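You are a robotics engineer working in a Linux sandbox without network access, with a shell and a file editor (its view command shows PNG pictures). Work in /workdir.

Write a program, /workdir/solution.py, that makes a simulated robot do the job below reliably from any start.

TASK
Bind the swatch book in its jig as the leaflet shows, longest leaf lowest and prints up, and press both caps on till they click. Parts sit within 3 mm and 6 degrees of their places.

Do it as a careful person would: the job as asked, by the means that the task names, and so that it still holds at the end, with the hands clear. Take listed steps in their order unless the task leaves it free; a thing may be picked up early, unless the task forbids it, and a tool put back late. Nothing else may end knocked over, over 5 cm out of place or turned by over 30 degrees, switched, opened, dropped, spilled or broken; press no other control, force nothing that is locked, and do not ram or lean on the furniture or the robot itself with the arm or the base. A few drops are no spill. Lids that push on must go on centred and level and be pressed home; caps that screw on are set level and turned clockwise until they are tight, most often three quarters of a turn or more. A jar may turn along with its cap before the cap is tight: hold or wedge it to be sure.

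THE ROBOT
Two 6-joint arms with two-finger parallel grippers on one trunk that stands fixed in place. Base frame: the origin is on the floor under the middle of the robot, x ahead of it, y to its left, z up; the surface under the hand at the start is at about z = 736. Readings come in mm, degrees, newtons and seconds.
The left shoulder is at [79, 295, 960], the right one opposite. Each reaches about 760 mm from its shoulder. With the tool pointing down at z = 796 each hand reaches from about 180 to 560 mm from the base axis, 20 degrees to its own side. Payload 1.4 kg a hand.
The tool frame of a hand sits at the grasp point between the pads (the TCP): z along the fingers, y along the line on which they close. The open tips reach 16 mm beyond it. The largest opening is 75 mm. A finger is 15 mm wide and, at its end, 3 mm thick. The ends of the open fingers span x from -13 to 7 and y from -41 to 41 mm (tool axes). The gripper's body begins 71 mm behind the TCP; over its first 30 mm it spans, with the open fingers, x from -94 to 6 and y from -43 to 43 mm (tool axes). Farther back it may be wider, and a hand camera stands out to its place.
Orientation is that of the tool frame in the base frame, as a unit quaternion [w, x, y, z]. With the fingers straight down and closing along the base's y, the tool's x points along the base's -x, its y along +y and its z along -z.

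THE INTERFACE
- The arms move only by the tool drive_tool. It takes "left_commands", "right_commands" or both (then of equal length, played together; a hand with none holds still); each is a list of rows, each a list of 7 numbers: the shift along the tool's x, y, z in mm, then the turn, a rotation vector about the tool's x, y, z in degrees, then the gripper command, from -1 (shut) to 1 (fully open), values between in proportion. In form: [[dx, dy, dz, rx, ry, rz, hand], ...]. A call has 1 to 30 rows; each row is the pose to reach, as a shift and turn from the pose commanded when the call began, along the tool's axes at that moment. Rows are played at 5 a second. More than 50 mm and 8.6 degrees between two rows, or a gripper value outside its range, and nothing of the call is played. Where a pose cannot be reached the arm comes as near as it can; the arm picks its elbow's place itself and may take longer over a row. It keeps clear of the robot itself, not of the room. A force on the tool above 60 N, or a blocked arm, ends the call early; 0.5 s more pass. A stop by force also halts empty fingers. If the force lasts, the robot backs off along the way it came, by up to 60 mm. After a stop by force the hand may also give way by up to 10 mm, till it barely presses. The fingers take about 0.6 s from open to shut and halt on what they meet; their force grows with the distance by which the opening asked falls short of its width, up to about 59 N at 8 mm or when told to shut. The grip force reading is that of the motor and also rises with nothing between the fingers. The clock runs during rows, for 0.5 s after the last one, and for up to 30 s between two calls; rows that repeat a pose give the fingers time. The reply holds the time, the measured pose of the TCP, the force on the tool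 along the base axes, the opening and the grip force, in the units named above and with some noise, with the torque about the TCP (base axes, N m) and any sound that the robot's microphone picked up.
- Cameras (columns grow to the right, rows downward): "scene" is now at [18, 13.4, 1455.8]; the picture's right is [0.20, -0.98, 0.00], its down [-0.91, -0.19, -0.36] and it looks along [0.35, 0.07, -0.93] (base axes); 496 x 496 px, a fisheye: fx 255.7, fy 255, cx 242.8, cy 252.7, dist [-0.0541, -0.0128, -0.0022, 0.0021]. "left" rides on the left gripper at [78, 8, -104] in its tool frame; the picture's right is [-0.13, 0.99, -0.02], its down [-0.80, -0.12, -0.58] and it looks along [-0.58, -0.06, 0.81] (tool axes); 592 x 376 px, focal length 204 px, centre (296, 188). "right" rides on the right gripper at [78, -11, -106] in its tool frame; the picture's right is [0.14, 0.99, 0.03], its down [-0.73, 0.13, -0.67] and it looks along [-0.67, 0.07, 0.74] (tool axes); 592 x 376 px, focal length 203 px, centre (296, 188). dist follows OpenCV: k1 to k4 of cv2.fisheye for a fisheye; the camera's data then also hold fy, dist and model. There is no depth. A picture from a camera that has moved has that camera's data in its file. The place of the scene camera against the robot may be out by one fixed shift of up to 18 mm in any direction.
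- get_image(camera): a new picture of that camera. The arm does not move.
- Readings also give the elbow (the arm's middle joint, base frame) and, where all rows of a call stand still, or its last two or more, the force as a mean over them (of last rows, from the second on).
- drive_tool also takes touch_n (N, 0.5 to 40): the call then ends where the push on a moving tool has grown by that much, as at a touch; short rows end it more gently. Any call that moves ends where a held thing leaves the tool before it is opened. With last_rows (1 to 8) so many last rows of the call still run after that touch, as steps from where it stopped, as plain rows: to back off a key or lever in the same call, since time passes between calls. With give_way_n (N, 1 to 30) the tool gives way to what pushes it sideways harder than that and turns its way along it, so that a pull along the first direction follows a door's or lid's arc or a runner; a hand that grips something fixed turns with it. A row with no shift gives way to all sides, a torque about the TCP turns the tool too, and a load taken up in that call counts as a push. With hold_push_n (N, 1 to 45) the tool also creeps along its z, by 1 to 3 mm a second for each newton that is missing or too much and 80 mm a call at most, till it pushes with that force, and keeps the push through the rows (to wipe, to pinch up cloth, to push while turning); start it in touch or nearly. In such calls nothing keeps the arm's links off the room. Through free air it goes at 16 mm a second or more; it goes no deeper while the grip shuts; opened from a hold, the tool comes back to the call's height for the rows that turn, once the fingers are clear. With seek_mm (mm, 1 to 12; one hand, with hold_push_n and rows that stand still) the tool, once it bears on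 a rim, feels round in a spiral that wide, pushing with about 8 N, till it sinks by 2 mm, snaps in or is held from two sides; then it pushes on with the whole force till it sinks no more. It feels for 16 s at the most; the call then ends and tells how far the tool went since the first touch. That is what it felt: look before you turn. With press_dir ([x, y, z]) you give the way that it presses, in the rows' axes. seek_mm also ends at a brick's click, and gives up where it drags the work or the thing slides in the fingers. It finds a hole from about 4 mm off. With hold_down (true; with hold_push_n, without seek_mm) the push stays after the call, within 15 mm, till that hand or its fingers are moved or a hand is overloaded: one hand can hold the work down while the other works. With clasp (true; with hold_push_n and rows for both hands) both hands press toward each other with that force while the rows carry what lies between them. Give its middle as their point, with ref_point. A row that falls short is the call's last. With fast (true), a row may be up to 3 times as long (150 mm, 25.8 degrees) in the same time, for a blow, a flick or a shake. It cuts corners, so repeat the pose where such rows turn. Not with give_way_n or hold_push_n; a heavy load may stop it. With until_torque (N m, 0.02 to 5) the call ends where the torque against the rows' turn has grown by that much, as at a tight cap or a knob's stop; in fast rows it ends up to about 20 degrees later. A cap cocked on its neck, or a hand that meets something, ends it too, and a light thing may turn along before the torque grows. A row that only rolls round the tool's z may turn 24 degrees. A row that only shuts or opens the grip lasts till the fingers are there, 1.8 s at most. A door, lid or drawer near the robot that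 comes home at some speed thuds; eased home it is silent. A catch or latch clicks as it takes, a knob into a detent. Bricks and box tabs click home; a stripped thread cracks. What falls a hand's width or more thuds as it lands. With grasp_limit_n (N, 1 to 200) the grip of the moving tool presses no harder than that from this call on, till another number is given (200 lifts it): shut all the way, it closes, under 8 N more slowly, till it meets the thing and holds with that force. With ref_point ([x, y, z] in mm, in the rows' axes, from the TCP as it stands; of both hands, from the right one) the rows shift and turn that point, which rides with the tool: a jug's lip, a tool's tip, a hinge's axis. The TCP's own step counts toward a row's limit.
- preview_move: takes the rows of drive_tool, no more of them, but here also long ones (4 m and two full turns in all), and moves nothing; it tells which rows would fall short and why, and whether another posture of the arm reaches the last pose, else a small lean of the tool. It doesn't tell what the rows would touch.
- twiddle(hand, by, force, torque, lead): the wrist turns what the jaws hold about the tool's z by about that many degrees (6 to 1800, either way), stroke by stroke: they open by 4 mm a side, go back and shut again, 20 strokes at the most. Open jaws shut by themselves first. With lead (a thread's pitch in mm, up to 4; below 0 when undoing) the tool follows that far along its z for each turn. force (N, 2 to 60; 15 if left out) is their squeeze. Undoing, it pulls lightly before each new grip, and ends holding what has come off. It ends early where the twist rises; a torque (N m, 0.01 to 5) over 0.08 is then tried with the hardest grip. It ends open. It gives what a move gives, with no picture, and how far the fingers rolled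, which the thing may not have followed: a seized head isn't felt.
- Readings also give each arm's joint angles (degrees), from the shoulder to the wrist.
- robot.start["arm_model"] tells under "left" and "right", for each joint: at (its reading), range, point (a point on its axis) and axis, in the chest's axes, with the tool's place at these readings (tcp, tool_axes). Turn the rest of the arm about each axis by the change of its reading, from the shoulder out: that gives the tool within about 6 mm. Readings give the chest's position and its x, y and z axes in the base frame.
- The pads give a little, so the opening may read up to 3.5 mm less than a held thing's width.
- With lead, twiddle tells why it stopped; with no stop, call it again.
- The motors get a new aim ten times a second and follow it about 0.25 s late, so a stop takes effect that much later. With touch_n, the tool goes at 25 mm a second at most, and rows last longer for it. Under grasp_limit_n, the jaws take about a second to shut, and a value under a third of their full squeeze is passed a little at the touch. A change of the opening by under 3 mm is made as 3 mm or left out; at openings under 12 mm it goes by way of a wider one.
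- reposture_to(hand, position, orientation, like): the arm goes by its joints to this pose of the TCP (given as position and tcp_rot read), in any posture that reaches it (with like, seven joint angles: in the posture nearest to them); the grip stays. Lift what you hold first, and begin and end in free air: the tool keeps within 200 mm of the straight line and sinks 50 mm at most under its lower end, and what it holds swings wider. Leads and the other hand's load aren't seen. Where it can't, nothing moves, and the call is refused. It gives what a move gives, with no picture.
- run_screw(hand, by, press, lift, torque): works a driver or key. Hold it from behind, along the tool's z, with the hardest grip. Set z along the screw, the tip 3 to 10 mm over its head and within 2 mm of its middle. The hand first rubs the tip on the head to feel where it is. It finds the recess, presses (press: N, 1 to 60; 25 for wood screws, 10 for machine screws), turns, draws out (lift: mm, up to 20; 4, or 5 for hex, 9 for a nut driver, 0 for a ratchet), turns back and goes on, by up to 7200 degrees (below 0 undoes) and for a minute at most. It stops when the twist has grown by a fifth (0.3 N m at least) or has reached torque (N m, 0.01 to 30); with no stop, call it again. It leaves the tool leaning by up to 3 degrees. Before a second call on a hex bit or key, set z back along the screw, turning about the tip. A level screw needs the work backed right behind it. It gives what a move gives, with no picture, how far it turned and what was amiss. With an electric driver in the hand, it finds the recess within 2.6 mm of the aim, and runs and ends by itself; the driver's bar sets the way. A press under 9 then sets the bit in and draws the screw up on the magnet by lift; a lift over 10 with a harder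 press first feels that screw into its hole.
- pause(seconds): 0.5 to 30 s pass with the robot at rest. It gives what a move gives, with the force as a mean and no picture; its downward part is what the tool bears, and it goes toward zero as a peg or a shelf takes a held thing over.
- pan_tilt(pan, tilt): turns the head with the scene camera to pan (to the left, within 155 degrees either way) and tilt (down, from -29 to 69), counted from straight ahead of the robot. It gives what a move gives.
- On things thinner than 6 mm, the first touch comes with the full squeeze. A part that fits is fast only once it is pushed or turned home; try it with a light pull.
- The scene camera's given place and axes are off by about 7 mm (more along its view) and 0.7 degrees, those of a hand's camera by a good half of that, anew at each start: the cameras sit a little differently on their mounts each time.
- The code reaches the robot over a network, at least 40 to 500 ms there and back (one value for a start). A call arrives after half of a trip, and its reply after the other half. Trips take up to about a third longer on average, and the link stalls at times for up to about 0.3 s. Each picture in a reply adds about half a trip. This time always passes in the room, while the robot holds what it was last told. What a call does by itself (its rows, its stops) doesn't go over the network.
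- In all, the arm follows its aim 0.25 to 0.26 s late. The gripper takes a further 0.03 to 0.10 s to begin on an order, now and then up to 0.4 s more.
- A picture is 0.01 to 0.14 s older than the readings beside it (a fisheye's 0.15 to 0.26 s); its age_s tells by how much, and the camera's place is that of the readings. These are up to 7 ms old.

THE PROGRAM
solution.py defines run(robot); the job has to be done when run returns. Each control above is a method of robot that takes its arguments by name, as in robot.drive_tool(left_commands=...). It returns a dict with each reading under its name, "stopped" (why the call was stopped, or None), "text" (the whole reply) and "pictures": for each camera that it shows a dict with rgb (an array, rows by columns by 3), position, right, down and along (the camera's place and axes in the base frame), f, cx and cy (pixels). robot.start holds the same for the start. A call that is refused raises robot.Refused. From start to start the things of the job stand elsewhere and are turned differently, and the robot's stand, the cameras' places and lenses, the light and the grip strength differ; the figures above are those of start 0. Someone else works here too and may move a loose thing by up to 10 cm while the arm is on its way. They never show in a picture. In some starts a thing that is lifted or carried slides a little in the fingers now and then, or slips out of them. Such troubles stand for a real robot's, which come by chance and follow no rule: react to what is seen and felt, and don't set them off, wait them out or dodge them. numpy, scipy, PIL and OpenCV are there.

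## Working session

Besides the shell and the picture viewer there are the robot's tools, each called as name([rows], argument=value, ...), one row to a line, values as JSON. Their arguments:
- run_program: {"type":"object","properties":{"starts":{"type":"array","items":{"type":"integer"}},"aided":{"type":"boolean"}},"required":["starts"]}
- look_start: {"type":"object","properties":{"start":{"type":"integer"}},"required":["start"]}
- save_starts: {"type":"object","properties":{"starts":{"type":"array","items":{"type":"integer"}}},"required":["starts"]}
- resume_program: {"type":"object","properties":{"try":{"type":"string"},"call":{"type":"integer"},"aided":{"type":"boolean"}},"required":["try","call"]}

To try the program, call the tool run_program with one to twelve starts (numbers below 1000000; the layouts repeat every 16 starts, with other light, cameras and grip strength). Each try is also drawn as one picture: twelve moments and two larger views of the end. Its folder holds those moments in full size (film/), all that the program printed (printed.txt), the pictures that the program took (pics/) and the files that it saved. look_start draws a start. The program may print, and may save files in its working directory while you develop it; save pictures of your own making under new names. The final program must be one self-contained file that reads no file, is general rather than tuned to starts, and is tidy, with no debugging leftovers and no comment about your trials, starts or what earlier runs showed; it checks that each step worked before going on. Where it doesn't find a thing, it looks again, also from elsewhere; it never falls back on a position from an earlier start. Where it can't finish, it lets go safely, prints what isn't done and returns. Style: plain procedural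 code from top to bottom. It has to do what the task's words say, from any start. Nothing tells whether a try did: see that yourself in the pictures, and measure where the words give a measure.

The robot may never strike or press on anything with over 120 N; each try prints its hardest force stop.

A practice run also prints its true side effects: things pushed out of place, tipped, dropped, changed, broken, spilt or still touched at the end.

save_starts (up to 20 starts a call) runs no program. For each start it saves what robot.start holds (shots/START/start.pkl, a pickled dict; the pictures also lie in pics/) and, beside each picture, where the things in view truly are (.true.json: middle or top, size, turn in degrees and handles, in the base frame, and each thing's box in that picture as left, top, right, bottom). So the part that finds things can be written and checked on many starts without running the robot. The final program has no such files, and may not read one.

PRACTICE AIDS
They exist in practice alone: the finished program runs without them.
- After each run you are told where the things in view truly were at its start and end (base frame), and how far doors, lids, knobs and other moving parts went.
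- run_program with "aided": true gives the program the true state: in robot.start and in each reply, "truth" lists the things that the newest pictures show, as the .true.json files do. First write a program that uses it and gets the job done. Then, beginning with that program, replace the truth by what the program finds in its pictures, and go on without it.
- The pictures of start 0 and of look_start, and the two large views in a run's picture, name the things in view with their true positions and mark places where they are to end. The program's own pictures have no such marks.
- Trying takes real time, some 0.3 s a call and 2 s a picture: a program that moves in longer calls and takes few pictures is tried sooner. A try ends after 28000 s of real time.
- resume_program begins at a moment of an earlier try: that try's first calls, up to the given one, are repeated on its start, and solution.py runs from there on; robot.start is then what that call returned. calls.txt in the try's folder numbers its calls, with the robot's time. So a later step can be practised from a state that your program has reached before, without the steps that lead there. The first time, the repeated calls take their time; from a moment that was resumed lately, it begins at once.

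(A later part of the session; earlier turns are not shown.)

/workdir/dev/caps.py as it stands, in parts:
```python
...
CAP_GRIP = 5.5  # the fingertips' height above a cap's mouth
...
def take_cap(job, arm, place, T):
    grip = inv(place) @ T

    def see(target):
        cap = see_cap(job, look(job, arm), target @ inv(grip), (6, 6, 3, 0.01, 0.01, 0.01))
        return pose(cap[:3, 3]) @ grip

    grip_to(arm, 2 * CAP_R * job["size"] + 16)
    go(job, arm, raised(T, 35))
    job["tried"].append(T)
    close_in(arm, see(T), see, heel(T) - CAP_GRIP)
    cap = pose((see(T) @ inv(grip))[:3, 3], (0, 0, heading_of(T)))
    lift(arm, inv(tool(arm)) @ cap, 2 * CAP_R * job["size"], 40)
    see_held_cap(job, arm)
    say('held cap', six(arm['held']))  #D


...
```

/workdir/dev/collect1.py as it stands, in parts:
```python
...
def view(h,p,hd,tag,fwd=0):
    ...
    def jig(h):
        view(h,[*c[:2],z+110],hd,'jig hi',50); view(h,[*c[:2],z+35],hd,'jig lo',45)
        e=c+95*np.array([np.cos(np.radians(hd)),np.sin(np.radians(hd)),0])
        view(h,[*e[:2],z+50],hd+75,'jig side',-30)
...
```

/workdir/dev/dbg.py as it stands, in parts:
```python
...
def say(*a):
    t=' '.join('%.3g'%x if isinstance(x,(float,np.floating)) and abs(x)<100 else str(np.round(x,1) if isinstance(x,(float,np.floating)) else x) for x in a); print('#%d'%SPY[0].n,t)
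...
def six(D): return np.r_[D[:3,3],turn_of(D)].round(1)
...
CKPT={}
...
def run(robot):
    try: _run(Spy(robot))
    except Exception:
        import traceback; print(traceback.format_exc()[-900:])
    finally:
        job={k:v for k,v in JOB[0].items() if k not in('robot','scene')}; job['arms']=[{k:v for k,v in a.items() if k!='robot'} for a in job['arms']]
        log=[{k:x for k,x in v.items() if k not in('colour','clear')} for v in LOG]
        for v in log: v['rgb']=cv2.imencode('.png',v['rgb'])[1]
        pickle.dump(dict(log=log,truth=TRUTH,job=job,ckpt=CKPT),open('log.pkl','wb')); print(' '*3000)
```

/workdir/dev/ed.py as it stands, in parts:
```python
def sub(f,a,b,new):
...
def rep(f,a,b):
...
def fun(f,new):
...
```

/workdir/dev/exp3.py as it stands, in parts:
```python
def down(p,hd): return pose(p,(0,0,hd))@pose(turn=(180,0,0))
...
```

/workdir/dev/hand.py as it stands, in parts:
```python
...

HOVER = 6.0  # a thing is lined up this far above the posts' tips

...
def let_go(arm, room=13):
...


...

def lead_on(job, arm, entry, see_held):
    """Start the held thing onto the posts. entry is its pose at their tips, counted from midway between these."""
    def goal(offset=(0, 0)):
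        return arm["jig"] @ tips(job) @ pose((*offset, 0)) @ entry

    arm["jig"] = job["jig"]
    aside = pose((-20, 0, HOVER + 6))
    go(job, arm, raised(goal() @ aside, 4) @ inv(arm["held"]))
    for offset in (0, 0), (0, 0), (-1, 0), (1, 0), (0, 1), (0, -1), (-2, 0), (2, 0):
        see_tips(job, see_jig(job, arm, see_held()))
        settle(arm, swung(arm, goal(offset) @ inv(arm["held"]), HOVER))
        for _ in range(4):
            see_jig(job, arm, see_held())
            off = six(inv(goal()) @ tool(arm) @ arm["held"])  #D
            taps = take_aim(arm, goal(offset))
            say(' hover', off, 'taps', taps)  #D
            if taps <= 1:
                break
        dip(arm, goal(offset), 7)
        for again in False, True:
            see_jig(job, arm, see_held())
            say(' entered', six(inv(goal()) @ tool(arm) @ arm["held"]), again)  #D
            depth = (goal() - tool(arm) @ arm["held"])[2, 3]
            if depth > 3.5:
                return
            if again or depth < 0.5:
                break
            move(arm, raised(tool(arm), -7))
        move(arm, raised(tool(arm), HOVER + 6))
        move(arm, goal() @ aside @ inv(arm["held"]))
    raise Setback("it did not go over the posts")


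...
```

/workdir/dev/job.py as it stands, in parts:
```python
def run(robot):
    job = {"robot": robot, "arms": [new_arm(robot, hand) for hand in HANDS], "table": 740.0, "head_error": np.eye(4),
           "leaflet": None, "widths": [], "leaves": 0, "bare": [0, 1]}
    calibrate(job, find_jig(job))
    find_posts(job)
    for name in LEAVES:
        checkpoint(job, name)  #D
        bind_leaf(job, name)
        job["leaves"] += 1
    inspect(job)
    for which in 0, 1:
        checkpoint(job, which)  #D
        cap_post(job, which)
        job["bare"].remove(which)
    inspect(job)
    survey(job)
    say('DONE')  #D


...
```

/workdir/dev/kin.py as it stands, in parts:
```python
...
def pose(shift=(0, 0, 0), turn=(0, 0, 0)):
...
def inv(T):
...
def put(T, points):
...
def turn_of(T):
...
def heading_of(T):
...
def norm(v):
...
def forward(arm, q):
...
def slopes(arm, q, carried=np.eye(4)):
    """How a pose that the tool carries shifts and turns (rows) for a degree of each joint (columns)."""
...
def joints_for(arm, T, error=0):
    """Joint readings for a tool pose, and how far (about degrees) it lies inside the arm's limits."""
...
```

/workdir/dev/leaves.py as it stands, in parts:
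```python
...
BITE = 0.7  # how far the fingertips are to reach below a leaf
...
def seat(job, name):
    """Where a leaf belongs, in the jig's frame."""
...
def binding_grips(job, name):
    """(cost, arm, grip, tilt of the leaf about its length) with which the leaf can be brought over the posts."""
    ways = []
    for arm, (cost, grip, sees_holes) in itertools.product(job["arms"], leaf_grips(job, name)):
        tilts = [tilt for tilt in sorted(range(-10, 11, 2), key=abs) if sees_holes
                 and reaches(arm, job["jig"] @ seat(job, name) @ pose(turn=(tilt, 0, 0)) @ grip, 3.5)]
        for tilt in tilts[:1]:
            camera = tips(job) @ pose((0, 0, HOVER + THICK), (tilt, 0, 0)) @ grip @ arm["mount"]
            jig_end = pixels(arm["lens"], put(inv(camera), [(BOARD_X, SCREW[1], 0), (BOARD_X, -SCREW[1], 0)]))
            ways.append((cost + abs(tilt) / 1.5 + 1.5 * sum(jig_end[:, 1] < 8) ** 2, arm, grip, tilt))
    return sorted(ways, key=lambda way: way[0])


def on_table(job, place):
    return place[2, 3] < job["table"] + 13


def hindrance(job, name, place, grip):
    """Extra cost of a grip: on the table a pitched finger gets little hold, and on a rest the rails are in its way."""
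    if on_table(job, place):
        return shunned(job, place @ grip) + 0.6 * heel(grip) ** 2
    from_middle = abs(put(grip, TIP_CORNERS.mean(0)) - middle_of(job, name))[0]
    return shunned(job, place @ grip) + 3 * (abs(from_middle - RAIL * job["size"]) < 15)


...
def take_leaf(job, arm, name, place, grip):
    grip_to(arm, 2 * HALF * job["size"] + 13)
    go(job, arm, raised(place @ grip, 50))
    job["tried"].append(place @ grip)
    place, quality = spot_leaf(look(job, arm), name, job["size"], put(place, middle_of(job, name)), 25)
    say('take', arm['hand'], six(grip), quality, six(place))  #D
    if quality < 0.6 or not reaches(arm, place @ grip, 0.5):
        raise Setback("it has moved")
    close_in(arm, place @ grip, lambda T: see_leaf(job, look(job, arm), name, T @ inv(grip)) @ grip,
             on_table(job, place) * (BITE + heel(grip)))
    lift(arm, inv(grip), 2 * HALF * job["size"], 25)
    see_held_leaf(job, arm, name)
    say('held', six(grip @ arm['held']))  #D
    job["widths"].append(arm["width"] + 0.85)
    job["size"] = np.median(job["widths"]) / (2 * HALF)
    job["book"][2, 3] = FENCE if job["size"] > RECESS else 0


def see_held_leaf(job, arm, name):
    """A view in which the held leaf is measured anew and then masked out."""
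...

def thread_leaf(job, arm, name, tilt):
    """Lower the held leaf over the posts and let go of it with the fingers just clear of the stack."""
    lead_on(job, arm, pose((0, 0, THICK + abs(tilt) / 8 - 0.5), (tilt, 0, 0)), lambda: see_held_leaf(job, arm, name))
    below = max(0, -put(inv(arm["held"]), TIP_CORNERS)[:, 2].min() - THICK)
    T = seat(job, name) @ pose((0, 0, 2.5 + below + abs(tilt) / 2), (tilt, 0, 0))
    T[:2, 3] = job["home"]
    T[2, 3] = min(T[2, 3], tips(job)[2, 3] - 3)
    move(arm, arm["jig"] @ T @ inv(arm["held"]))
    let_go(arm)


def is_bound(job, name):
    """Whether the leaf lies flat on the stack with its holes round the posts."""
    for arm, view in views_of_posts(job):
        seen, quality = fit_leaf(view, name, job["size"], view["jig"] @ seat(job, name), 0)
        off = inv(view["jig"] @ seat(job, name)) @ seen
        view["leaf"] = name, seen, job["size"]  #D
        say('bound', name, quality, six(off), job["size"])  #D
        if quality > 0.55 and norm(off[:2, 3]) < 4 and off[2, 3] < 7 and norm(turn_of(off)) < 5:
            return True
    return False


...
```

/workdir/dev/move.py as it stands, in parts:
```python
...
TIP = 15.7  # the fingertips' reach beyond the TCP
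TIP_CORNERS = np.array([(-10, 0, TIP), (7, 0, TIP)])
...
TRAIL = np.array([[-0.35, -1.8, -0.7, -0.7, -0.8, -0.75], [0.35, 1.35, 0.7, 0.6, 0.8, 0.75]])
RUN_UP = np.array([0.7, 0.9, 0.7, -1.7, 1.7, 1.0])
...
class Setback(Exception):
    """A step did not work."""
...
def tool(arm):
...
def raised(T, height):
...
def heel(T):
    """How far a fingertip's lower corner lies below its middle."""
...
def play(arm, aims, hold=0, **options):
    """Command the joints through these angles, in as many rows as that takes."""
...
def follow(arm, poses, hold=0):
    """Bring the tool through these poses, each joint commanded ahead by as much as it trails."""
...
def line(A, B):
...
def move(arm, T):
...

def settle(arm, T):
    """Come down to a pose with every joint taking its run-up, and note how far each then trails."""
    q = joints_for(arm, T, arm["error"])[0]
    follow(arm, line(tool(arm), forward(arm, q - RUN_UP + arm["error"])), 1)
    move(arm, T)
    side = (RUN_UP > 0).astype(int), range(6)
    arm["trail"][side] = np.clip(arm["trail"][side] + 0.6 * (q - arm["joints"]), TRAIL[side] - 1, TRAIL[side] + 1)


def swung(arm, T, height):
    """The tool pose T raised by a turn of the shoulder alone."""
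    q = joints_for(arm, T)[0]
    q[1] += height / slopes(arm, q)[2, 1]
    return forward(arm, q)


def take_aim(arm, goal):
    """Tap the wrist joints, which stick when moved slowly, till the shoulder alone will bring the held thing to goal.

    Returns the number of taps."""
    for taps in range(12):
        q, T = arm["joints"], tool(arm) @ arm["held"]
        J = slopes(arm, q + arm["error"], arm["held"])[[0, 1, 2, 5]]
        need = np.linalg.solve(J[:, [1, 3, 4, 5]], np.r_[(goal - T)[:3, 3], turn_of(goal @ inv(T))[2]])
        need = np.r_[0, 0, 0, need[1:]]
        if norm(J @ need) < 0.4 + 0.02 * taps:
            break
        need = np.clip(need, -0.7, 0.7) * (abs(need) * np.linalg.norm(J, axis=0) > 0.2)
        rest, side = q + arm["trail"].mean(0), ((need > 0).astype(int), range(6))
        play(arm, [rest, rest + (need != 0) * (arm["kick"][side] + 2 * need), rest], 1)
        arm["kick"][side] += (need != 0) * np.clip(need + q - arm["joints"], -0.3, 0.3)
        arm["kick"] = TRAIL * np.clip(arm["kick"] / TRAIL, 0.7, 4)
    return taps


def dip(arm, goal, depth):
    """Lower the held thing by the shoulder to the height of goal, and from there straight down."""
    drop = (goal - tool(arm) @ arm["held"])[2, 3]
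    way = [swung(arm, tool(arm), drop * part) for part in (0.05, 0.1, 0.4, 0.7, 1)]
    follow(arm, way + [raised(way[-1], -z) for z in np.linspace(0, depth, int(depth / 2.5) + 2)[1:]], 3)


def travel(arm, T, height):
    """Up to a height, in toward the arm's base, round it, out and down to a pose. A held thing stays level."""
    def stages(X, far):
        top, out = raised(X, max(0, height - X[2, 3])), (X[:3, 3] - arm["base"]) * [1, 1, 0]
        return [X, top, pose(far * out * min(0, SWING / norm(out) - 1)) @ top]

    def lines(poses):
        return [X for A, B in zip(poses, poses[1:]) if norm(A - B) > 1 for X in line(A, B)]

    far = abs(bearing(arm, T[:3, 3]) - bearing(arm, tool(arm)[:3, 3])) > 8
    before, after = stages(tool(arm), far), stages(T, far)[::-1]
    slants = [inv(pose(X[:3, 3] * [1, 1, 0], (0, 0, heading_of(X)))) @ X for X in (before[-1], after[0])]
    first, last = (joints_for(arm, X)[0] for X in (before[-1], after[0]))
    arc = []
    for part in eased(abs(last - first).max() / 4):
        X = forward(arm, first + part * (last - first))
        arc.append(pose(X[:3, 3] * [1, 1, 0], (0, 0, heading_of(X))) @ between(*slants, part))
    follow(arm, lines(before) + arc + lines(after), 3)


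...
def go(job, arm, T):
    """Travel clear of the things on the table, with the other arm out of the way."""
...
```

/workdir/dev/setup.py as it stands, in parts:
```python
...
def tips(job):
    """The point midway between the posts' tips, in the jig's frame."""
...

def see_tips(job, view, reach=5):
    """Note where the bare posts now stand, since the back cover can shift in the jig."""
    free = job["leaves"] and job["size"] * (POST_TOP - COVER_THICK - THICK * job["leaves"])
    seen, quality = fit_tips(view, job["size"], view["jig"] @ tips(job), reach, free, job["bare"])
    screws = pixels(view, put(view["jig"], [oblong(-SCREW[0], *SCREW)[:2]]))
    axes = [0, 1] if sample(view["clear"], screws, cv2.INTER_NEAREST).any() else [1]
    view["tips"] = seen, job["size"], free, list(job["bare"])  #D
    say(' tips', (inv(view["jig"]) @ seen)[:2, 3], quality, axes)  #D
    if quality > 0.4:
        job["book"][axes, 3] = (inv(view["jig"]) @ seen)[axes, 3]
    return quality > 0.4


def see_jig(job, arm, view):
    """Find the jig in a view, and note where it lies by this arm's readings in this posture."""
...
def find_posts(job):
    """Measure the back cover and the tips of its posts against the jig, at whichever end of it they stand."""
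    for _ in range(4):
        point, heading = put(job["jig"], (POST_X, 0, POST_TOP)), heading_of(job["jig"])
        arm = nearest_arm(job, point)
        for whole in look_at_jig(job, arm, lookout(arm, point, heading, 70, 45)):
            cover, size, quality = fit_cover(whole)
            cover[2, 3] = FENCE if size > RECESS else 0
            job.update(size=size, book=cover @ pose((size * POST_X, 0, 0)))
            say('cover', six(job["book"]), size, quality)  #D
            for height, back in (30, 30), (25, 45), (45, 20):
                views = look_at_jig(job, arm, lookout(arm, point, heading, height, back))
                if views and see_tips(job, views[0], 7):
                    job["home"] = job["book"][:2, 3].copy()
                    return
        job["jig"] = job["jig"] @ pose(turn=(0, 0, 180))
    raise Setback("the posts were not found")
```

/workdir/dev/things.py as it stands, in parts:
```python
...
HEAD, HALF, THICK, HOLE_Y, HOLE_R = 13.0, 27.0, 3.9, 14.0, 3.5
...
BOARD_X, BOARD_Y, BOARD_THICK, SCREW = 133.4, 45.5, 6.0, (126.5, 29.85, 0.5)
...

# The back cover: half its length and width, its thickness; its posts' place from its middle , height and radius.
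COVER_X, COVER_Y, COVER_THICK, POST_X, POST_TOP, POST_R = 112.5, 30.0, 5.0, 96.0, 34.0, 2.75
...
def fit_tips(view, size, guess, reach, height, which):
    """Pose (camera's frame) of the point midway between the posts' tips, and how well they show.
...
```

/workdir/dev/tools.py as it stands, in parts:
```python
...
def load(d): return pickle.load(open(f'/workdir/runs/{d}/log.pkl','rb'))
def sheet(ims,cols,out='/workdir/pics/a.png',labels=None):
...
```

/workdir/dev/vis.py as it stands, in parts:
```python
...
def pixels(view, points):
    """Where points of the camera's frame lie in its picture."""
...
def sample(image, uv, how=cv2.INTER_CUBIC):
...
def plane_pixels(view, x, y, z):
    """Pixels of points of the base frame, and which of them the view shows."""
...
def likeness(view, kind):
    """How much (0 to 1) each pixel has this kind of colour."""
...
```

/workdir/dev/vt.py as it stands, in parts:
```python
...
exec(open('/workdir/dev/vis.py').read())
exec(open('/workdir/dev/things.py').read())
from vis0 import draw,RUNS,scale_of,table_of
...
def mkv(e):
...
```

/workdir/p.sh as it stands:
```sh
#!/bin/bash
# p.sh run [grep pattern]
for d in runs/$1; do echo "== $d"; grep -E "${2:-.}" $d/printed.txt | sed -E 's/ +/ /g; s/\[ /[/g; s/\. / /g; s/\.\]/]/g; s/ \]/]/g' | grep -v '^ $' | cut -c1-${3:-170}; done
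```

View /workdir/pics/a.png

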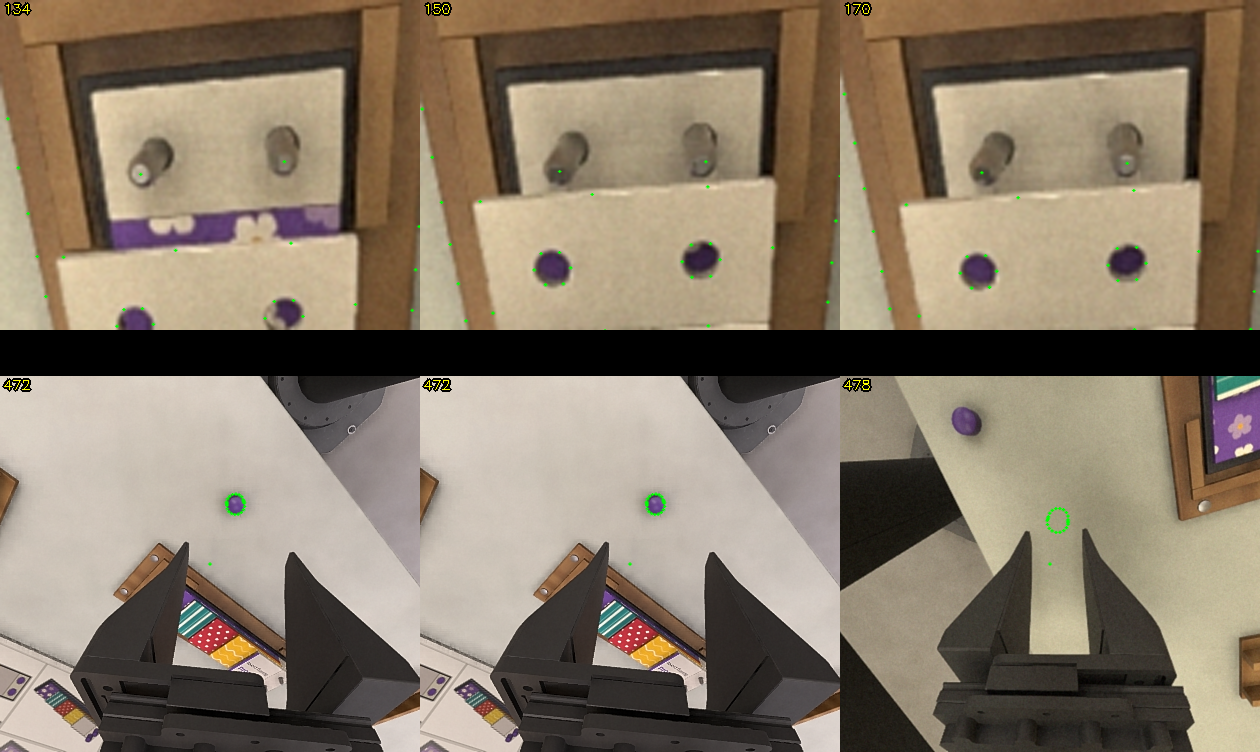

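```bash
cd /workdir/dev && python3 - <<'P'
from ed import *
sub('move.py','def settle(','def travel(','''def settle(arm, T):
    """Come down to a pose with every joint taking its run-up, and note how far each then trails."""
    q = joints_for(arm, T, arm["error"])[0]
    follow(arm, line(tool(arm), forward(arm, q - RUN_UP + arm["error"])), 1)
    move(arm, T)
    side = (RUN_UP > 0).astype(int), range(6)
    arm["trail"][side] = np.clip(arm["trail"][side] + 0.3 * (q - arm["joints"]), TRAIL[side] - 1, TRAIL[side] + 1)


def swung(arm, T, height):
    """The tool pose T raised by a turn of the shoulder alone."""
    q = joints_for(arm, T)[0]
    q[1] += height / slopes(arm, q)[2, 1]
    return forward(arm, q)


def point_of(arm):
    """What the hand aims with: the thing it holds, or else its fingertips."""
    return pose((0, 0, TIP)) if arm["held"] is None else arm["held"]


def above(arm, T):
    return ((tool(arm) - T) @ point_of(arm))[2, 3]


def tap_wrist(arm, T, rest, slack):
    """Tap the wrist joints, which stick when moved slowly, till the shoulder alone can bring the tool to T.

    Returns the number of taps."""
    goal = T @ point_of(arm)
    for taps in range(10):
        q, now = arm["joints"], tool(arm) @ point_of(arm)
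        J = slopes(arm, q + arm["error"], point_of(arm))[[0, 1, 2, 5]]
        need = np.linalg.solve(J[:, [1, 3, 4, 5]], np.r_[(goal - now)[:3, 3], turn_of(goal @ inv(now))[2]])
        need = np.r_[0, 0, 0, need[1:]]
        if norm(J @ need) < slack + 0.03 * taps:
            break
        need = np.clip(need, -0.7, 0.7) * (abs(need) * np.linalg.norm(J, axis=0) > slack / 2)
        rest, side = np.r_[rest[:3], (q + arm["trail"].mean(0))[3:]], ((need > 0).astype(int), range(6))
        play(arm, [rest, rest + (need != 0) * (arm["kick"][side] + 2 * need), rest], 1)
        TAPS.append((SPY[0].n, arm["hand"], q, need, (need != 0) * (arm["kick"][side] + 2 * need), rest, arm["joints"]))  #D
        arm["kick"][side] += (need != 0) * np.clip(need + q - arm["joints"], -0.3, 0.3)
        arm["kick"] = TRAIL * np.clip(arm["kick"] / TRAIL, 0.7, 4)
    return taps


def take_aim(arm, T, see, slack):
    """Look and tap in turns. see(T) tells by the hand's camera where the tool pose T lies, which is then returned."""
    rest = arm["joints"] + arm["trail"].mean(0)
    for _ in range(4):
        T = see(T)
        off = six(inv(T @ point_of(arm)) @ tool(arm) @ point_of(arm))  #D
        taps = tap_wrist(arm, T, rest, slack)
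        say(' hover', off, 'taps', taps)  #D
        if taps <= 1:
            break
    return T


def dip(arm, T, depth):
    """Lower the tool by the shoulder to the height of T, and from there straight down."""
    way = [swung(arm, tool(arm), -above(arm, T) * part) for part in (0.05, 0.1, 0.3, 0.55, 0.8, 1)]
    follow(arm, way + [raised(way[-1], -z) for z in np.linspace(0, depth, int(depth / 2.5) + 2)[1:]], 3)


''')
rep('dbg.py','LOG=[];','LOG=[]; TAPS=[];')
rep('dbg.py','ckpt=CKPT','ckpt=CKPT,taps=TAPS')
rep('hand.py','HOVER = 6.0','HOVER = 7.0')
fun('hand.py','''
def close_in(arm, T, see, floor):
    """Bring the open fingers down onto a grip. What the thing lies on may stop them as far above it as floor."""
    extra = 0.5
    for _ in range(4):
        settle(arm, swung(arm, T, 12))
        T = take_aim(arm, T, see, 1.0)
        dip(arm, raised(T, -extra), 0)
        T = see(T)
        off, high = inv(T) @ tool(arm), above(arm, T)
        say(' high', high, six(off), floor, extra)  #D
        if -1.5 < high < max(1.9, (extra > 1.5) * (floor + 1)) and abs(off[0, 3]) < 3.5 and abs(off[1, 3]) < 2.5:
            return T
        if extra > 2.5 and high > 2:
            break
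        extra += np.clip(0.7 * high, -2, 1.5)
    raise Setback("the fingers did not get into place")
''')
fun('hand.py','''
def lead_on(job, arm, entry, see_held):
    """Start the held thing onto the posts. entry is its pose at their tips, counted from midway between these."""
    def goal(shift):
        return arm["jig"] @ tips(job) @ entry @ pose(shift) @ inv(arm["held"])

    def see(_):
        see_jig(job, arm, see_held())
        return goal((x, y, 0))

    arm["jig"] = job["jig"]
    go(job, arm, goal((-20, 0, HOVER + 9)))
    for x, y in (0, 0), (0, 0), (-1.2, 0), (1.2, 0), (0, 1.2), (0, -1.2), (-2.4, 0), (2.4, 0):
        see_tips(job, see_jig(job, arm, see_held()))
        settle(arm, swung(arm, goal((x, y, 0)), HOVER))
        dip(arm, take_aim(arm, None, see, 0.45), 7)
        depth = -above(arm, see(None))
        say(' entered', six(inv(goal((0, 0, 0)) @ arm["held"]) @ tool(arm) @ arm["held"]))  #D
        if 0.5 < depth < 4:
            move(arm, raised(tool(arm), -6))
            depth = -above(arm, see(None))
            say(' entered', six(inv(goal((0, 0, 0)) @ arm["held"]) @ tool(arm) @ arm["held"]), 'again')  #D
        if depth > 4:
            return
        move(arm, raised(tool(arm), HOVER + 5))
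        move(arm, goal((-20, 0, HOVER + 5)))
    raise Setback("it did not go over the posts")
''')
fun('setup.py','''
def see_tips(job, view, reach=5):
    """Note where the bare posts now stand, since the back cover can shift in the jig."""
    free = job["leaves"] and job["size"] * (POST_TOP - COVER_THICK - THICK * job["leaves"])
    seen, quality = fit_tips(view, job["size"], view["jig"] @ tips(job), reach, free, job["bare"])
    axes = [0, 1] if shows_end(view, view["jig"]).all() else [1]
    view["tips"] = seen, job["size"], free, list(job["bare"])  #D
    say(' tips', (inv(view["jig"]) @ seen)[:2, 3], quality, axes)  #D
    if quality > 0.35:
        job["book"][axes, 3] = (inv(view["jig"]) @ seen)[axes, 3]
    return quality > 0.35
''')
rep('things.py','''# The back cover:''','''def shows_end(view, jig):
    """Whether a picture holds each of the screws beyond the posts, which fix the jig's place along its length."""
    uv = pixels(view, put(jig, [(BOARD_X, SCREW[1], 0), (BOARD_X, -SCREW[1], 0)]))
    return uv[:, 1] > 4


# The back cover:''')
rep('leaves.py','''            jig_end = pixels(arm["lens"], put(inv(camera), [(BOARD_X, SCREW[1], 0), (BOARD_X, -SCREW[1], 0)]))
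            ways.append((cost + abs(tilt) / 1.5 + 1.5 * sum(jig_end[:, 1] < 8) ** 2, arm, grip, tilt))''','''            unseen = sum(~shows_end(arm["lens"], inv(camera) @ pose((4, 0, 0))))
            ways.append((cost + abs(tilt) / 1.5 + 1.5 * unseen**2, arm, grip, tilt))''')
rep('leaves.py','''@ grip,
             on_table(job, place) * (BITE + heel(grip)))''','''@ grip, BITE + heel(grip))''')
sub('leaves.py','def on_table','def hindrance','')
rep('leaves.py','if on_table(job, place):','if place[2, 3] < job["table"] + 13:')
fun('leaves.py','''
def thread_leaf(job, arm, name, tilt):
    """Lower the held leaf over the posts, square it, and let go of it with the fingers just clear of the stack."""
    def see(_):
        see_jig(job, arm, see_held_leaf(job, arm, name))
        T = arm["jig"] @ goal @ inv(arm["held"])
        say(' down', above(arm, T))  #D
        return raised(T, above(arm, T))

    lead_on(job, arm, pose((0, 0, THICK + abs(tilt) / 8 - 0.5), (tilt, 0, 0)), lambda: see_held_leaf(job, arm, name))
    below = max(0, -put(inv(arm["held"]), TIP_CORNERS)[:, 2].min() - THICK)
    goal = seat(job, name) @ pose((0, 0, 2.5 + below + abs(tilt) / 2), (tilt, 0, 0))
    goal[:3, 3] = *job["home"], min(goal[2, 3], tips(job)[2, 3] - 3)
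    move(arm, arm["jig"] @ goal @ inv(arm["held"]))
    take_aim(arm, None, see, 1.2)
    let_go(arm)
''')
rep('leaves.py','''norm(turn_of(off)) < 5:
            return True''','''norm(turn_of(off)) < 5:
            job["leaves"] += 1
            see_tips(job, view)
            return True''')
rep('job.py','''        job["leaves"] += 1
''','')
rep('setup.py','''job["home"] = job["book"][:2, 3].copy()''','''job["home"] = job["book"][0, 3], put(cover, (size * POST_X, 0, 0))[1]''')
rep('caps.py','''    close_in(arm, see(T), see, heel(T) - CAP_GRIP)
    cap = pose((see(T) @ inv(grip))[:3, 3], (0, 0, heading_of(T)))
''','''    T = close_in(arm, see(T), see, heel(T) - CAP_GRIP)
    cap = pose((T @ inv(grip))[:3, 3], (0, 0, heading_of(T)))
''')
P
cd /workdir && ./build.sh setup hand leaves caps job dbg && python3 dev/lint.py
```

```text
unused {'CAP_TOP'}
long [384, 503, 1096, 1264, 1286, 1385, 1389, 1391, 1395, 1401, 1403, 1406] 1418 lines
```

run_program(starts=[0,2,13,15], aided=true)

```text
start 0: the program ran to its end; ended at 374 s after 152 calls; force stops 0; side effects: none; picture: runs/022_start0/film.png
truly, at the start (base frame, mm): floral swatch leaf middle [366.0, 336.0, 757.0], turned -69.0 degrees; striped swatch leaf middle [312.0, -208.0, 758.0], turned 80.0 degrees; spotted swatch leaf middle [452.0, 369.0, 753.0], turned -70.0 degrees; zigzag swatch leaf middle [281.0, 303.0, 741.0], turned -69.0 degrees; title cover middle [419.0, -199.0, 758.0], turned 99.0 degrees; post cap middle [290.0, -21.0, 744.0], turned -54.0 degrees; post cap middle [566.0, -248.0, 744.0], turned 26.0 degrees; back cover middle [381.0, 73.0, 764.0], turned -93.0 degrees; short leaf rest middle [377.0, -206.0, 746.0], turned -83.0 degrees; long leaf rest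 middle [405.0, 381.0, 745.0], turned -20.0 degrees; leaflet middle [716.0, 136.0, 864.0], turned -108.0 degrees
truly, at the end (base frame, mm): floral swatch leaf middle [382.0, 76.0, 754.0], turned -93.0 degrees; striped swatch leaf middle [312.0, -208.0, 758.0], turned 80.0 degrees; spotted swatch leaf middle [452.0, 370.0, 752.0], turned -70.0 degrees; zigzag swatch leaf middle [277.0, 304.0, 741.0], turned -70.0 degrees; title cover middle [419.0, -199.0, 758.0], turned 99.0 degrees; post cap middle [290.0, -21.0, 744.0], turned -54.0 degrees; post cap middle [566.0, -248.0, 744.0], turned 26.0 degrees; long leaf rest middle [400.0, 382.0, 745.0], turned -19.0 degrees; short leaf rest middle [377.0, -206.0, 746.0], turned -83.0 degrees

start 2: the program ran to its end; ended at 217 s after 80 calls; force stops 0; side effects: none; picture: runs/022_start2/film.png
truly, at the start (base frame, mm): floral swatch leaf middle [289.0, 464.0, 757.0], turned -73.0 degrees; striped swatch leaf middle [372.0, -198.0, 759.0], turned 75.0 degrees; spotted swatch leaf middle [375.0, 490.0, 754.0], turned -72.0 degrees; zigzag swatch leaf middle [202.0, 438.0, 750.0], turned -75.0 degrees; title cover middle [465.0, -223.0, 759.0], turned 68.0 degrees; post cap middle [443.0, 72.0, 744.0], turned -15.0 degrees; post cap middle [281.0, 13.0, 744.0], turned 123.0 degrees; long leaf rest middle [346.0, 455.0, 746.0], turned -108.0 degrees; short leaf rest middle [417.0, -210.0, 747.0], turned -105.0 degrees; back cover middle [371.0, 123.0, 760.0], turned -83.0 degrees
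truly, at the end (base frame, mm): floral swatch leaf middle [370.0, 125.0, 750.0], turned -83.0 degrees; striped swatch leaf middle [372.0, -198.0, 759.0], turned 75.0 degrees; spotted swatch leaf middle [376.0, 491.0, 754.0], turned -72.0 degrees; zigzag swatch leaf middle [202.0, 438.0, 750.0], turned -75.0 degrees; title cover middle [465.0, -223.0, 759.0], turned 68.0 degrees; post cap middle [443.0, 72.0, 744.0], turned -15.0 degrees; short leaf rest middle [417.0, -210.0, 747.0], turned -105.0 degrees; long leaf rest middle [347.0, 455.0, 746.0], turned -109.0 degrees; back cover middle [371.0, 123.0, 760.0], turned -83.0 degrees; checked fabric bolt middle [799.0, -302.0, 760.0], turned -13.0 degrees

start 13: the program ran to its end; ended at 1529 s after 603 calls; force stops 0; side effects: none; picture: runs/022_start13/film.png
truly, at the start (base frame, mm): floral swatch leaf middle [538.0, 334.0, 767.0], turned -68.0 degrees; striped swatch leaf middle [493.0, -352.0, 766.0], turned 100.0 degrees; spotted swatch leaf middle [624.0, 369.0, 767.0], turned -68.0 degrees; zigzag swatch leaf middle [430.0, 289.0, 767.0], turned -49.0 degrees; title cover middle [575.0, -346.0, 766.0], turned 117.0 degrees; post cap middle [578.0, -81.0, 752.0], turned -166.0 degrees; post cap middle [524.0, -201.0, 752.0], turned -107.0 degrees; short leaf rest middle [538.0, -362.0, 755.0], turned -63.0 degrees; long leaf rest middle [538.0, 334.0, 755.0], turned -68.0 degrees
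truly, at the end (base frame, mm): floral swatch leaf middle [530.0, 6.0, 758.0], turned -93.0 degrees; striped swatch leaf middle [531.0, 23.0, 761.0], turned -92.0 degrees; spotted swatch leaf middle [533.0, 41.0, 765.0], turned -92.0 degrees; zigzag swatch leaf middle [532.0, 58.0, 769.0], turned -93.0 degrees; title cover middle [533.0, 75.0, 773.0], turned -93.0 degrees; post cap middle [548.0, 98.0, 783.0], turned 25.0 degrees; post cap middle [520.0, 100.0, 783.0], turned 94.0 degrees; short leaf rest middle [533.0, -363.0, 755.0], turned -65.0 degrees; long leaf rest middle [532.0, 331.0, 755.0], turned -67.0 degrees

start 15: the program ran to its end; ended at 302 s after 84 calls; force stops 0; side effects: none; picture: runs/022_start15/film.png
truly, at the start (base frame, mm): floral swatch leaf middle [529.0, 156.0, 757.0], turned -70.0 degrees; striped swatch leaf middle [421.0, -378.0, 757.0], turned 73.0 degrees; spotted swatch leaf middle [613.0, 187.0, 757.0], turned -70.0 degrees; zigzag swatch leaf middle [444.0, 126.0, 757.0], turned -70.0 degrees; title cover middle [510.0, -408.0, 757.0], turned -108.0 degrees; post cap middle [598.0, -326.0, 741.0], turned -83.0 degrees; post cap middle [389.0, -105.0, 741.0], turned -170.0 degrees; short leaf rest middle [465.0, -391.0, 744.0], turned -107.0 degrees; long leaf rest middle [529.0, 156.0, 744.0], turned -70.0 degrees
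truly, at the end (base frame, mm): floral swatch leaf middle [529.0, 156.0, 757.0], turned -70.0 degrees; striped swatch leaf middle [421.0, -378.0, 757.0], turned 73.0 degrees; spotted swatch leaf middle [613.0, 187.0, 757.0], turned -70.0 degrees; zigzag swatch leaf middle [444.0, 126.0, 757.0], turned -70.0 degrees; title cover middle [510.0, -408.0, 757.0], turned -108.0 degrees; post cap middle [598.0, -326.0, 741.0], turned -83.0 degrees; short leaf rest middle [465.0, -391.0, 744.0], turned -107.0 degrees
```

```bash
cd /workdir && ./p.sh '022_start0' '^#' 120 | grep -v 'jig view' | head -52;  ./p.sh '022_start2' . 120 | tail -22; ./p.sh '022_start15' '^#' 140 | grep -v 'jig view'| head -18
```

```text
== runs/022_start0
#5 REPLY ['taken']
#15 mount 1 [1.15 -3.69 -4.19]
#26 mount 1 [-2.28 0.54 -0.43]
#26 calib [0.17 -0.03 0.62 1.31 -0.28 -1.88 0.23 0.21 0.63 2.28 1.56 -0.72 -6.95 -2.94 -6.31 -0.11] 0.946
#28 cover [102.9 -0.1 4 0 0 -0.1] 1.1 0.982
#30 tips [103.09 -0.89] 0.708 [0, 1]
#30 CHECKPOINT floral leaf
#33 scene floral leaf [(1.07, array([317., 429])), (0.86, array([406., 201])), (0.71, array([304., 451])), (0.65, array(
#36 found floral leaf 0.977 [320.7 433.4 755.3 0.4 -0.2 111.7]
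#39 take left [-42.7 0 10.5 179.3 0 15.7] 1 [318.6 433.8 755.6 0.5 -0.4 112.2]
#42 hover [0.3 6.9 -10.3 -1.8 -0.6 -0.4] taps 0
#44 high 3.91 [-0 2.9 -4 -0.3 -0.6 0.1] 2.44 0.5
#47 hover [-0.8 7.7 -10.2 -2.1 0 -0.3] taps 0
#49 high 3.46 [-0.8 3.6 -3.7 -1 -0.3 0.1] 2.44 2
#55 hover [-0.7 5.2 -10.2 -1.8 -0.4 -0.8] taps 3
#57 hover [-0.1 6.8 -10.4 -2.4 -0.1 -1.4] taps 1
#59 high 3.28 [-0.1 1.9 -3.3 -0.9 0.5 -0.8] 2.44 3.5
#60 width 57.5 59.3
#62 held [-0.3 -1 -4 0.4 0.9 -1.6]
#65 tips [102.92 -0.03] 0.542 [0, 1]
#78 hover [-0.9 -3.3 7.6 -1.1 2.9 0.2] taps 9
#81 hover [-2.5 -4.3 6.8 -1 2.7 -0] taps 2
#86 hover [-1.8 -3.4 6.9 -0.9 3.5 0.1] taps 4
#91 hover [-2.1 -3.5 6.9 -0.9 4 0.2] taps 4
#93 entered [-0 0.7 -3.4 1.4 1.2 -0.9]
#95 entered [0.1 0.5 -8 1.8 0.2 -0.8] again
#97 down 1.11
#97 hover [0.7 -0.4 -0 0.3 1.9 0.1] taps 0
#101 bound floral leaf 0.887 [0.5 -0.7 -1.2 0.3 -0.1 0.4] 1.08
#101 tips [103.15 -0.57] 0.65 [0, 1]
#101 CHECKPOINT striped leaf
#104 scene striped leaf [(1.23, array([295., -292])), (1.04, array([328., -93])), (0.78, array([290., -317])), (0.75, ar
#107 found striped leaf 0.953 [284.7 -293.6 758.4 -1.7 -0.8 -98.4]
#110 spots 0
#110 SETBACK out of reach
#113 found striped leaf 0.988 [284.6 -293.5 758.8 -1.7 -1 -98.4]
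#116 spots 0
#116 SETBACK out of reach
#119 found striped leaf 0.965 [285 -293.1 759.1 -1.8 -1 -98.4]
#122 spots 0
#122 SETBACK out of reach
#125 found striped leaf 0.988 [284.8 -293.2 759.3 -1.9 -1 -98.4]
#128 spots 0
#128 SETBACK out of reach
#131 found striped leaf 0.988 [285 -293.2 759.4 -1.8 -1 -98.4]
#134 spots 0
#134 SETBACK out of reach
#137 found striped leaf 0.988 [284.9 -293.5 759.3 -1.8 -0.9 -98.5]
#140 spots 0
#140 SETBACK out of reach
#143 found striped leaf 0.976 [285.1 -293.3 759.3 -1.8 -1 -98.4]
#75 spots 8
#79 take right [-32.7 -0 10.8 0 170 0] 0.6 [388 -120.8 759.3 0.2 0.5 75.6]
^^^^^^^^^^^^^^^^^^^^
 File "solution.py", line 922, in close_in
 settle(arm, swung(arm, T, 12))
 ~~~~~~^^^^^^^^^^^^^^^^^^^^^^^^
 File "solution.py", line 636, in settle
 follow(arm, line(tool(arm), forward(arm, q - RUN_UP + arm["error"])), 1)
 ~~~~~~^^^^^^^^^^^^^^^^^^^^^^^^^^^^^^^^^^^^^^^^^^^^^^^^^^^^^^^^^^^^^^^^^^
 File "solution.py", line 612, in follow
 play(arm, aims, hold)
 ~~~~^^^^^^^^^^^^^^^^^
 File "solution.py", line 597, in play
 reply = arm["robot"].drive_tool(**{arm["hand"] + "_commands": commands}, **options)
 File "solution.py", line 1394, in f
 r=getattr(s.r,k)(**kw); s.n+=1; s.note(r); s.last=r
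 ~~~~~~~~~~~~^^
Refused: row 19 steps farther than a row can; nothing moved
== runs/022_start15
#4 REPLY ['taken']
#13 mount 1 [4.38 1.75 0.45]
#25 mount 1 [-4.71 -1.91 7.54]
#25 calib [-0.42 -0.85 0.48 -0.87 -0.26 3.13 -0.7 0.56 -0.8 2.28 0.73 1.92 14.76 3.93 0.06 0.11] 1.19
#31 cover [111.2 13.8 4 0 0 2.4] 1.07 0.964
#33 tips [112.35 14.24] 0.667 [0, 1]
#33 CHECKPOINT floral leaf
#36 scene floral leaf [(1.08, array([505., 251])), (0.91, array([578., 24])), (0.74, array([497., 276])), (0.71, array([597., 4])), (0.63, a
#39 found floral leaf 0.818 [495 253.1 765.7 2.4 -0.4 109]
#42 spots 0
#42 SETBACK out of reach
#45 found floral leaf 0.826 [494.6 253.2 766 2.3 -0.8 109.1]
#48 spots 0
#48 SETBACK out of reach
#51 found floral leaf 0.808 [494.6 253.1 765.2 2.1 -0.6 109]
#54 spots 0
#54 SETBACK out of reach
```

```bash
cd /workdir && ./p.sh '022_start13' 'SETBACK|REPLY|bound|entered|tips|high|take|DONE|Error|quality|plan| cover \[|down|spots' 100 | grep -v scene; ./p.sh '022_start2' 'found|high|held|cover' 100; cd dev; python3 - <<'P'
from vt import *
ims=[]
for d,n in ('022_start0',110),('022_start15',42):
    D=load(d); v=mkv([e for e in D['log'] if e['n']==n][0])
    y,x=np.meshgrid(np.arange(560,-560,-2.0),np.arange(760,100,-2.0))
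    uv,seen=plane_pixels(v,x,y,D['job']['table']); ims+=[sample(v['rgb'],uv),255*sample(likeness(v,'clutter'),uv)]
D=load('022_start2'); ims+=[mkv([e for e in D['log'] if e['n']<=n][-1])['rgb'][:330,16:576] for n in (73,79)]
sheet(ims,2)
P
```

```text
== runs/022_start13
#4 REPLY ['taken']
#27 cover [94.9 -0.2 0 0 0 -0.1] 0.965 1
#29 tips [94.44 -0.98] 0.792 [0, 1]
#39 take left [-30 0 11.2 180 0 0] 0.919 [508.8 421.8 776.3 0.6 0 112.9]
#47 high -0.165 [0.5 0.2 0.2 0.4 0.9 0.2] 0.7 0.5
#53 tips [94.36 -0.02] 0.708 [0, 1]
#74 entered [-0.1 2.4 -7.1 -0.6 -2.7 -0.4]
#76 down 11.9
#82 down 12.5
#86 bound floral leaf 0.884 [0.9 -0.8 0.6 0.1 0.1 0.4] 0.988
#86 tips [94.78 -0.62] 0.7 [0, 1]
#96 spots 64
#100 take right [-32.7 0 10.9 179.3 0 15.7] 0.976 [512 -432 770.3 -1.1 -0.6 -80]
#108 high 2.14 [0.3 -1.2 -2.2 0.9 -1.1 0.3] 2.44 0.5
#113 high 0.57 [-0.1 -0.3 -0.6 0.4 0.3 0.3] 2.44 2
#131 take left [-30 0 11.1 180 0 0] 0.976 [389.1 5.2 752 0.5 -0.6 101.9]
#141 high 1.27 [1 -0.7 -1.3 -0.4 0.7 0.2] 0.7 0.5
#147 tips [94.99 -0.43] 0.75 [0, 1]
#160 entered [-0.5 0.7 -4.3 -1.1 -1.8 -0.5]
#162 down 3.21
#166 bound striped leaf 0.884 [0.1 0.1 1.3 -0.2 -0.4 0.8] 0.988
#166 tips [94.86 -0.63] 0.724 [0, 1]
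#176 spots 73
#180 take left [-54.7 2.1 6.8 -1.5 -164.6 11.5] 0.766 [608.3 420.4 775.6 2.6 -1.4 112.2]
#195 high 2.86 [1.1 -0.2 -2.7 1.6 -1.8 0.7] 3.26 0.5
#203 high 2.49 [1 -3.1 -1.9 0.9 0.7 0.1] 3.26 2
#208 high 3.16 [0.5 0.5 -3.2 0.2 -0.2 0.2] 3.26 3.5
#223 take left [-30 0 11.1 180 0 0] 0.902 [430.7 67.2 750.2 0.1 0.4 87.5]
#229 high 0.877 [-0.3 -0.2 -0.9 0.1 0.2 0.1] 0.7 0.5
#234 tips [95.04 -0.29] 0.474 [0, 1]
#248 entered [-0.4 0.7 -4.7 0.2 -0.8 -0.7]
#250 down 4.73
#254 bound spotted leaf 0.916 [0.3 -0.5 1.1 -0.1 1.2 1.3] 0.988
#254 tips [95 -0.77] 0.736 [0, 1]
#264 take left [-30 0 11.1 180 0 0] 1 [408.1 320.3 770.7 0.8 0.4 131.2]
#273 high 1.05 [0.8 -0.2 -1 1 0.2 0.1] 0.7 0.5
#279 tips [95.24 -0.64] 0.417 [0, 1]
#303 entered [0 1 -6 -1 -0.3 -0.1]
#305 down -1
#309 bound zigzag leaf 0.898 [0.3 -0.4 0.2 -0 -0.1 0.4] 0.988
#309 tips [95.02 -0.86] 0.618 [0, 1]
#321 spots 184
#326 take right [-32.7 0 10.9 179.3 0 15.7] 1 [588 -373.9 770.8 -0.5 -0.5 -63.7]
#334 high 1.3 [0.2 -0.1 -1.3 1 -1.1 0.2] 2.44 0.5
#352 take left [-30 0 11.1 180 0 0] 0.923 [404.8 28.8 751.2 -0.1 0.2 101.6]
#357 high 1.06 [-1.6 0.2 -1.1 -0.7 -0.5 -0.2] 0.7 0.5
#363 tips [95.17 -0.67] 0.603 [0, 1]
#372 entered [0.1 0.7 -3.4 -0.9 0.7 0.3]
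#374 entered [0.1 0.9 -5 -1 0.6 0.1] again
#376 down -2.21
#380 bound title cover 0.9 [0.3 -0.4 0.3 -0.1 -0.2 0.5] 0.988
#380 tips [95.03 -1.01] 0.672 [0, 1]
#404 spots 52
#404 plan right [529.6 -203.6 768.2 -60 -164.7 -2.6] [439.7 4.8 771.1 -60 -164.7 -2.6] False
#421 high 2.53 [-0.4 0.7 -2.6 -0.1 -0.4 0.1] -4.63 0.5
#430 high 1.65 [0.7 -0.1 -1.6 -0.5 0.8 0.1] -4.63 2
#443 plan left [446.7 7.6 767.4 56.7 -155.7 7.5] [524 92.5 810.2 -148.4 -85.7 -19.5] True
#457 high -0.776 [0 1.2 0.8 -0.1 -0.1 0.1] -2.91 0.5
#464 tips [95.1 -0.82] 0.734 [0, 1]
#470 entered [-0.2 0.2 -5.5 0.4 -0 0.1]
#475 REPLY ['heard: snap']
#489 spots 52
#489 plan right [577.2 -82 766.7 0 155 0] [432 5.7 769.7 0 155 0] False
#503 high 0.371 [-1.3 -0.4 0.2 -1.2 -0.3 0.3] -2.54 0.5
#516 plan left [436.9 1.9 767.6 -139.6 -97.8 -18.4] [550.8 91.4 810.2 -156.3 -72.9 -20.6] True
#528 high -2.96 [-0.1 -2.2 3.1 0.5 1.1 -0] -2.91 0.5
#534 high -4.37 [-1.4 -1 4.2 0.4 0.6 0.1] -2.91 -1.5
#539 high -2.49 [-0.7 -1.3 2.4 0.4 0.2 0.1] -2.91 -3.5
#544 high 3.6 [1.1 1 -3.4 -0.2 -0.3 -0.2] -2.91 -5.24
#544 SETBACK the fingers did not get into place
#547 plan left [443.7 9.9 768.8 56.7 -155.7 7.5] [550.8 91.4 810.2 -156.3 -72.9 -20.6] True
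#557 high 1.86 [-0 -0.8 -1.9 0.2 -0.2 0.1] -2.91 0.5
#564 tips [95.51 -0.64] 0.844 [0, 1]
#574 entered [-0.4 -1 -3.1 -0.3 0.4 -0]
#576 entered [-0.2 0.1 -8.2 -0 0.4 -0] again
#581 REPLY ['heard: snap']
#603 DONE
== runs/022_start2
#27 cover [95.8 -0.1 0 0 0 0] 0.991 1
#35 found floral leaf 0.949 [252.8 565.1 773.7 1.4 -0.2 106.5]
#44 high -0.172 [-0.3 -0.7 0.1 -0.1 0.1 0.1] 2.44 0.5
#47 held [-0.5 0.8 0.9 -0.7 -0.2 1.6]
#72 found striped leaf 0.953 [349.5 -270.9 762.8 -1.9 -1.2 -104.3]
```

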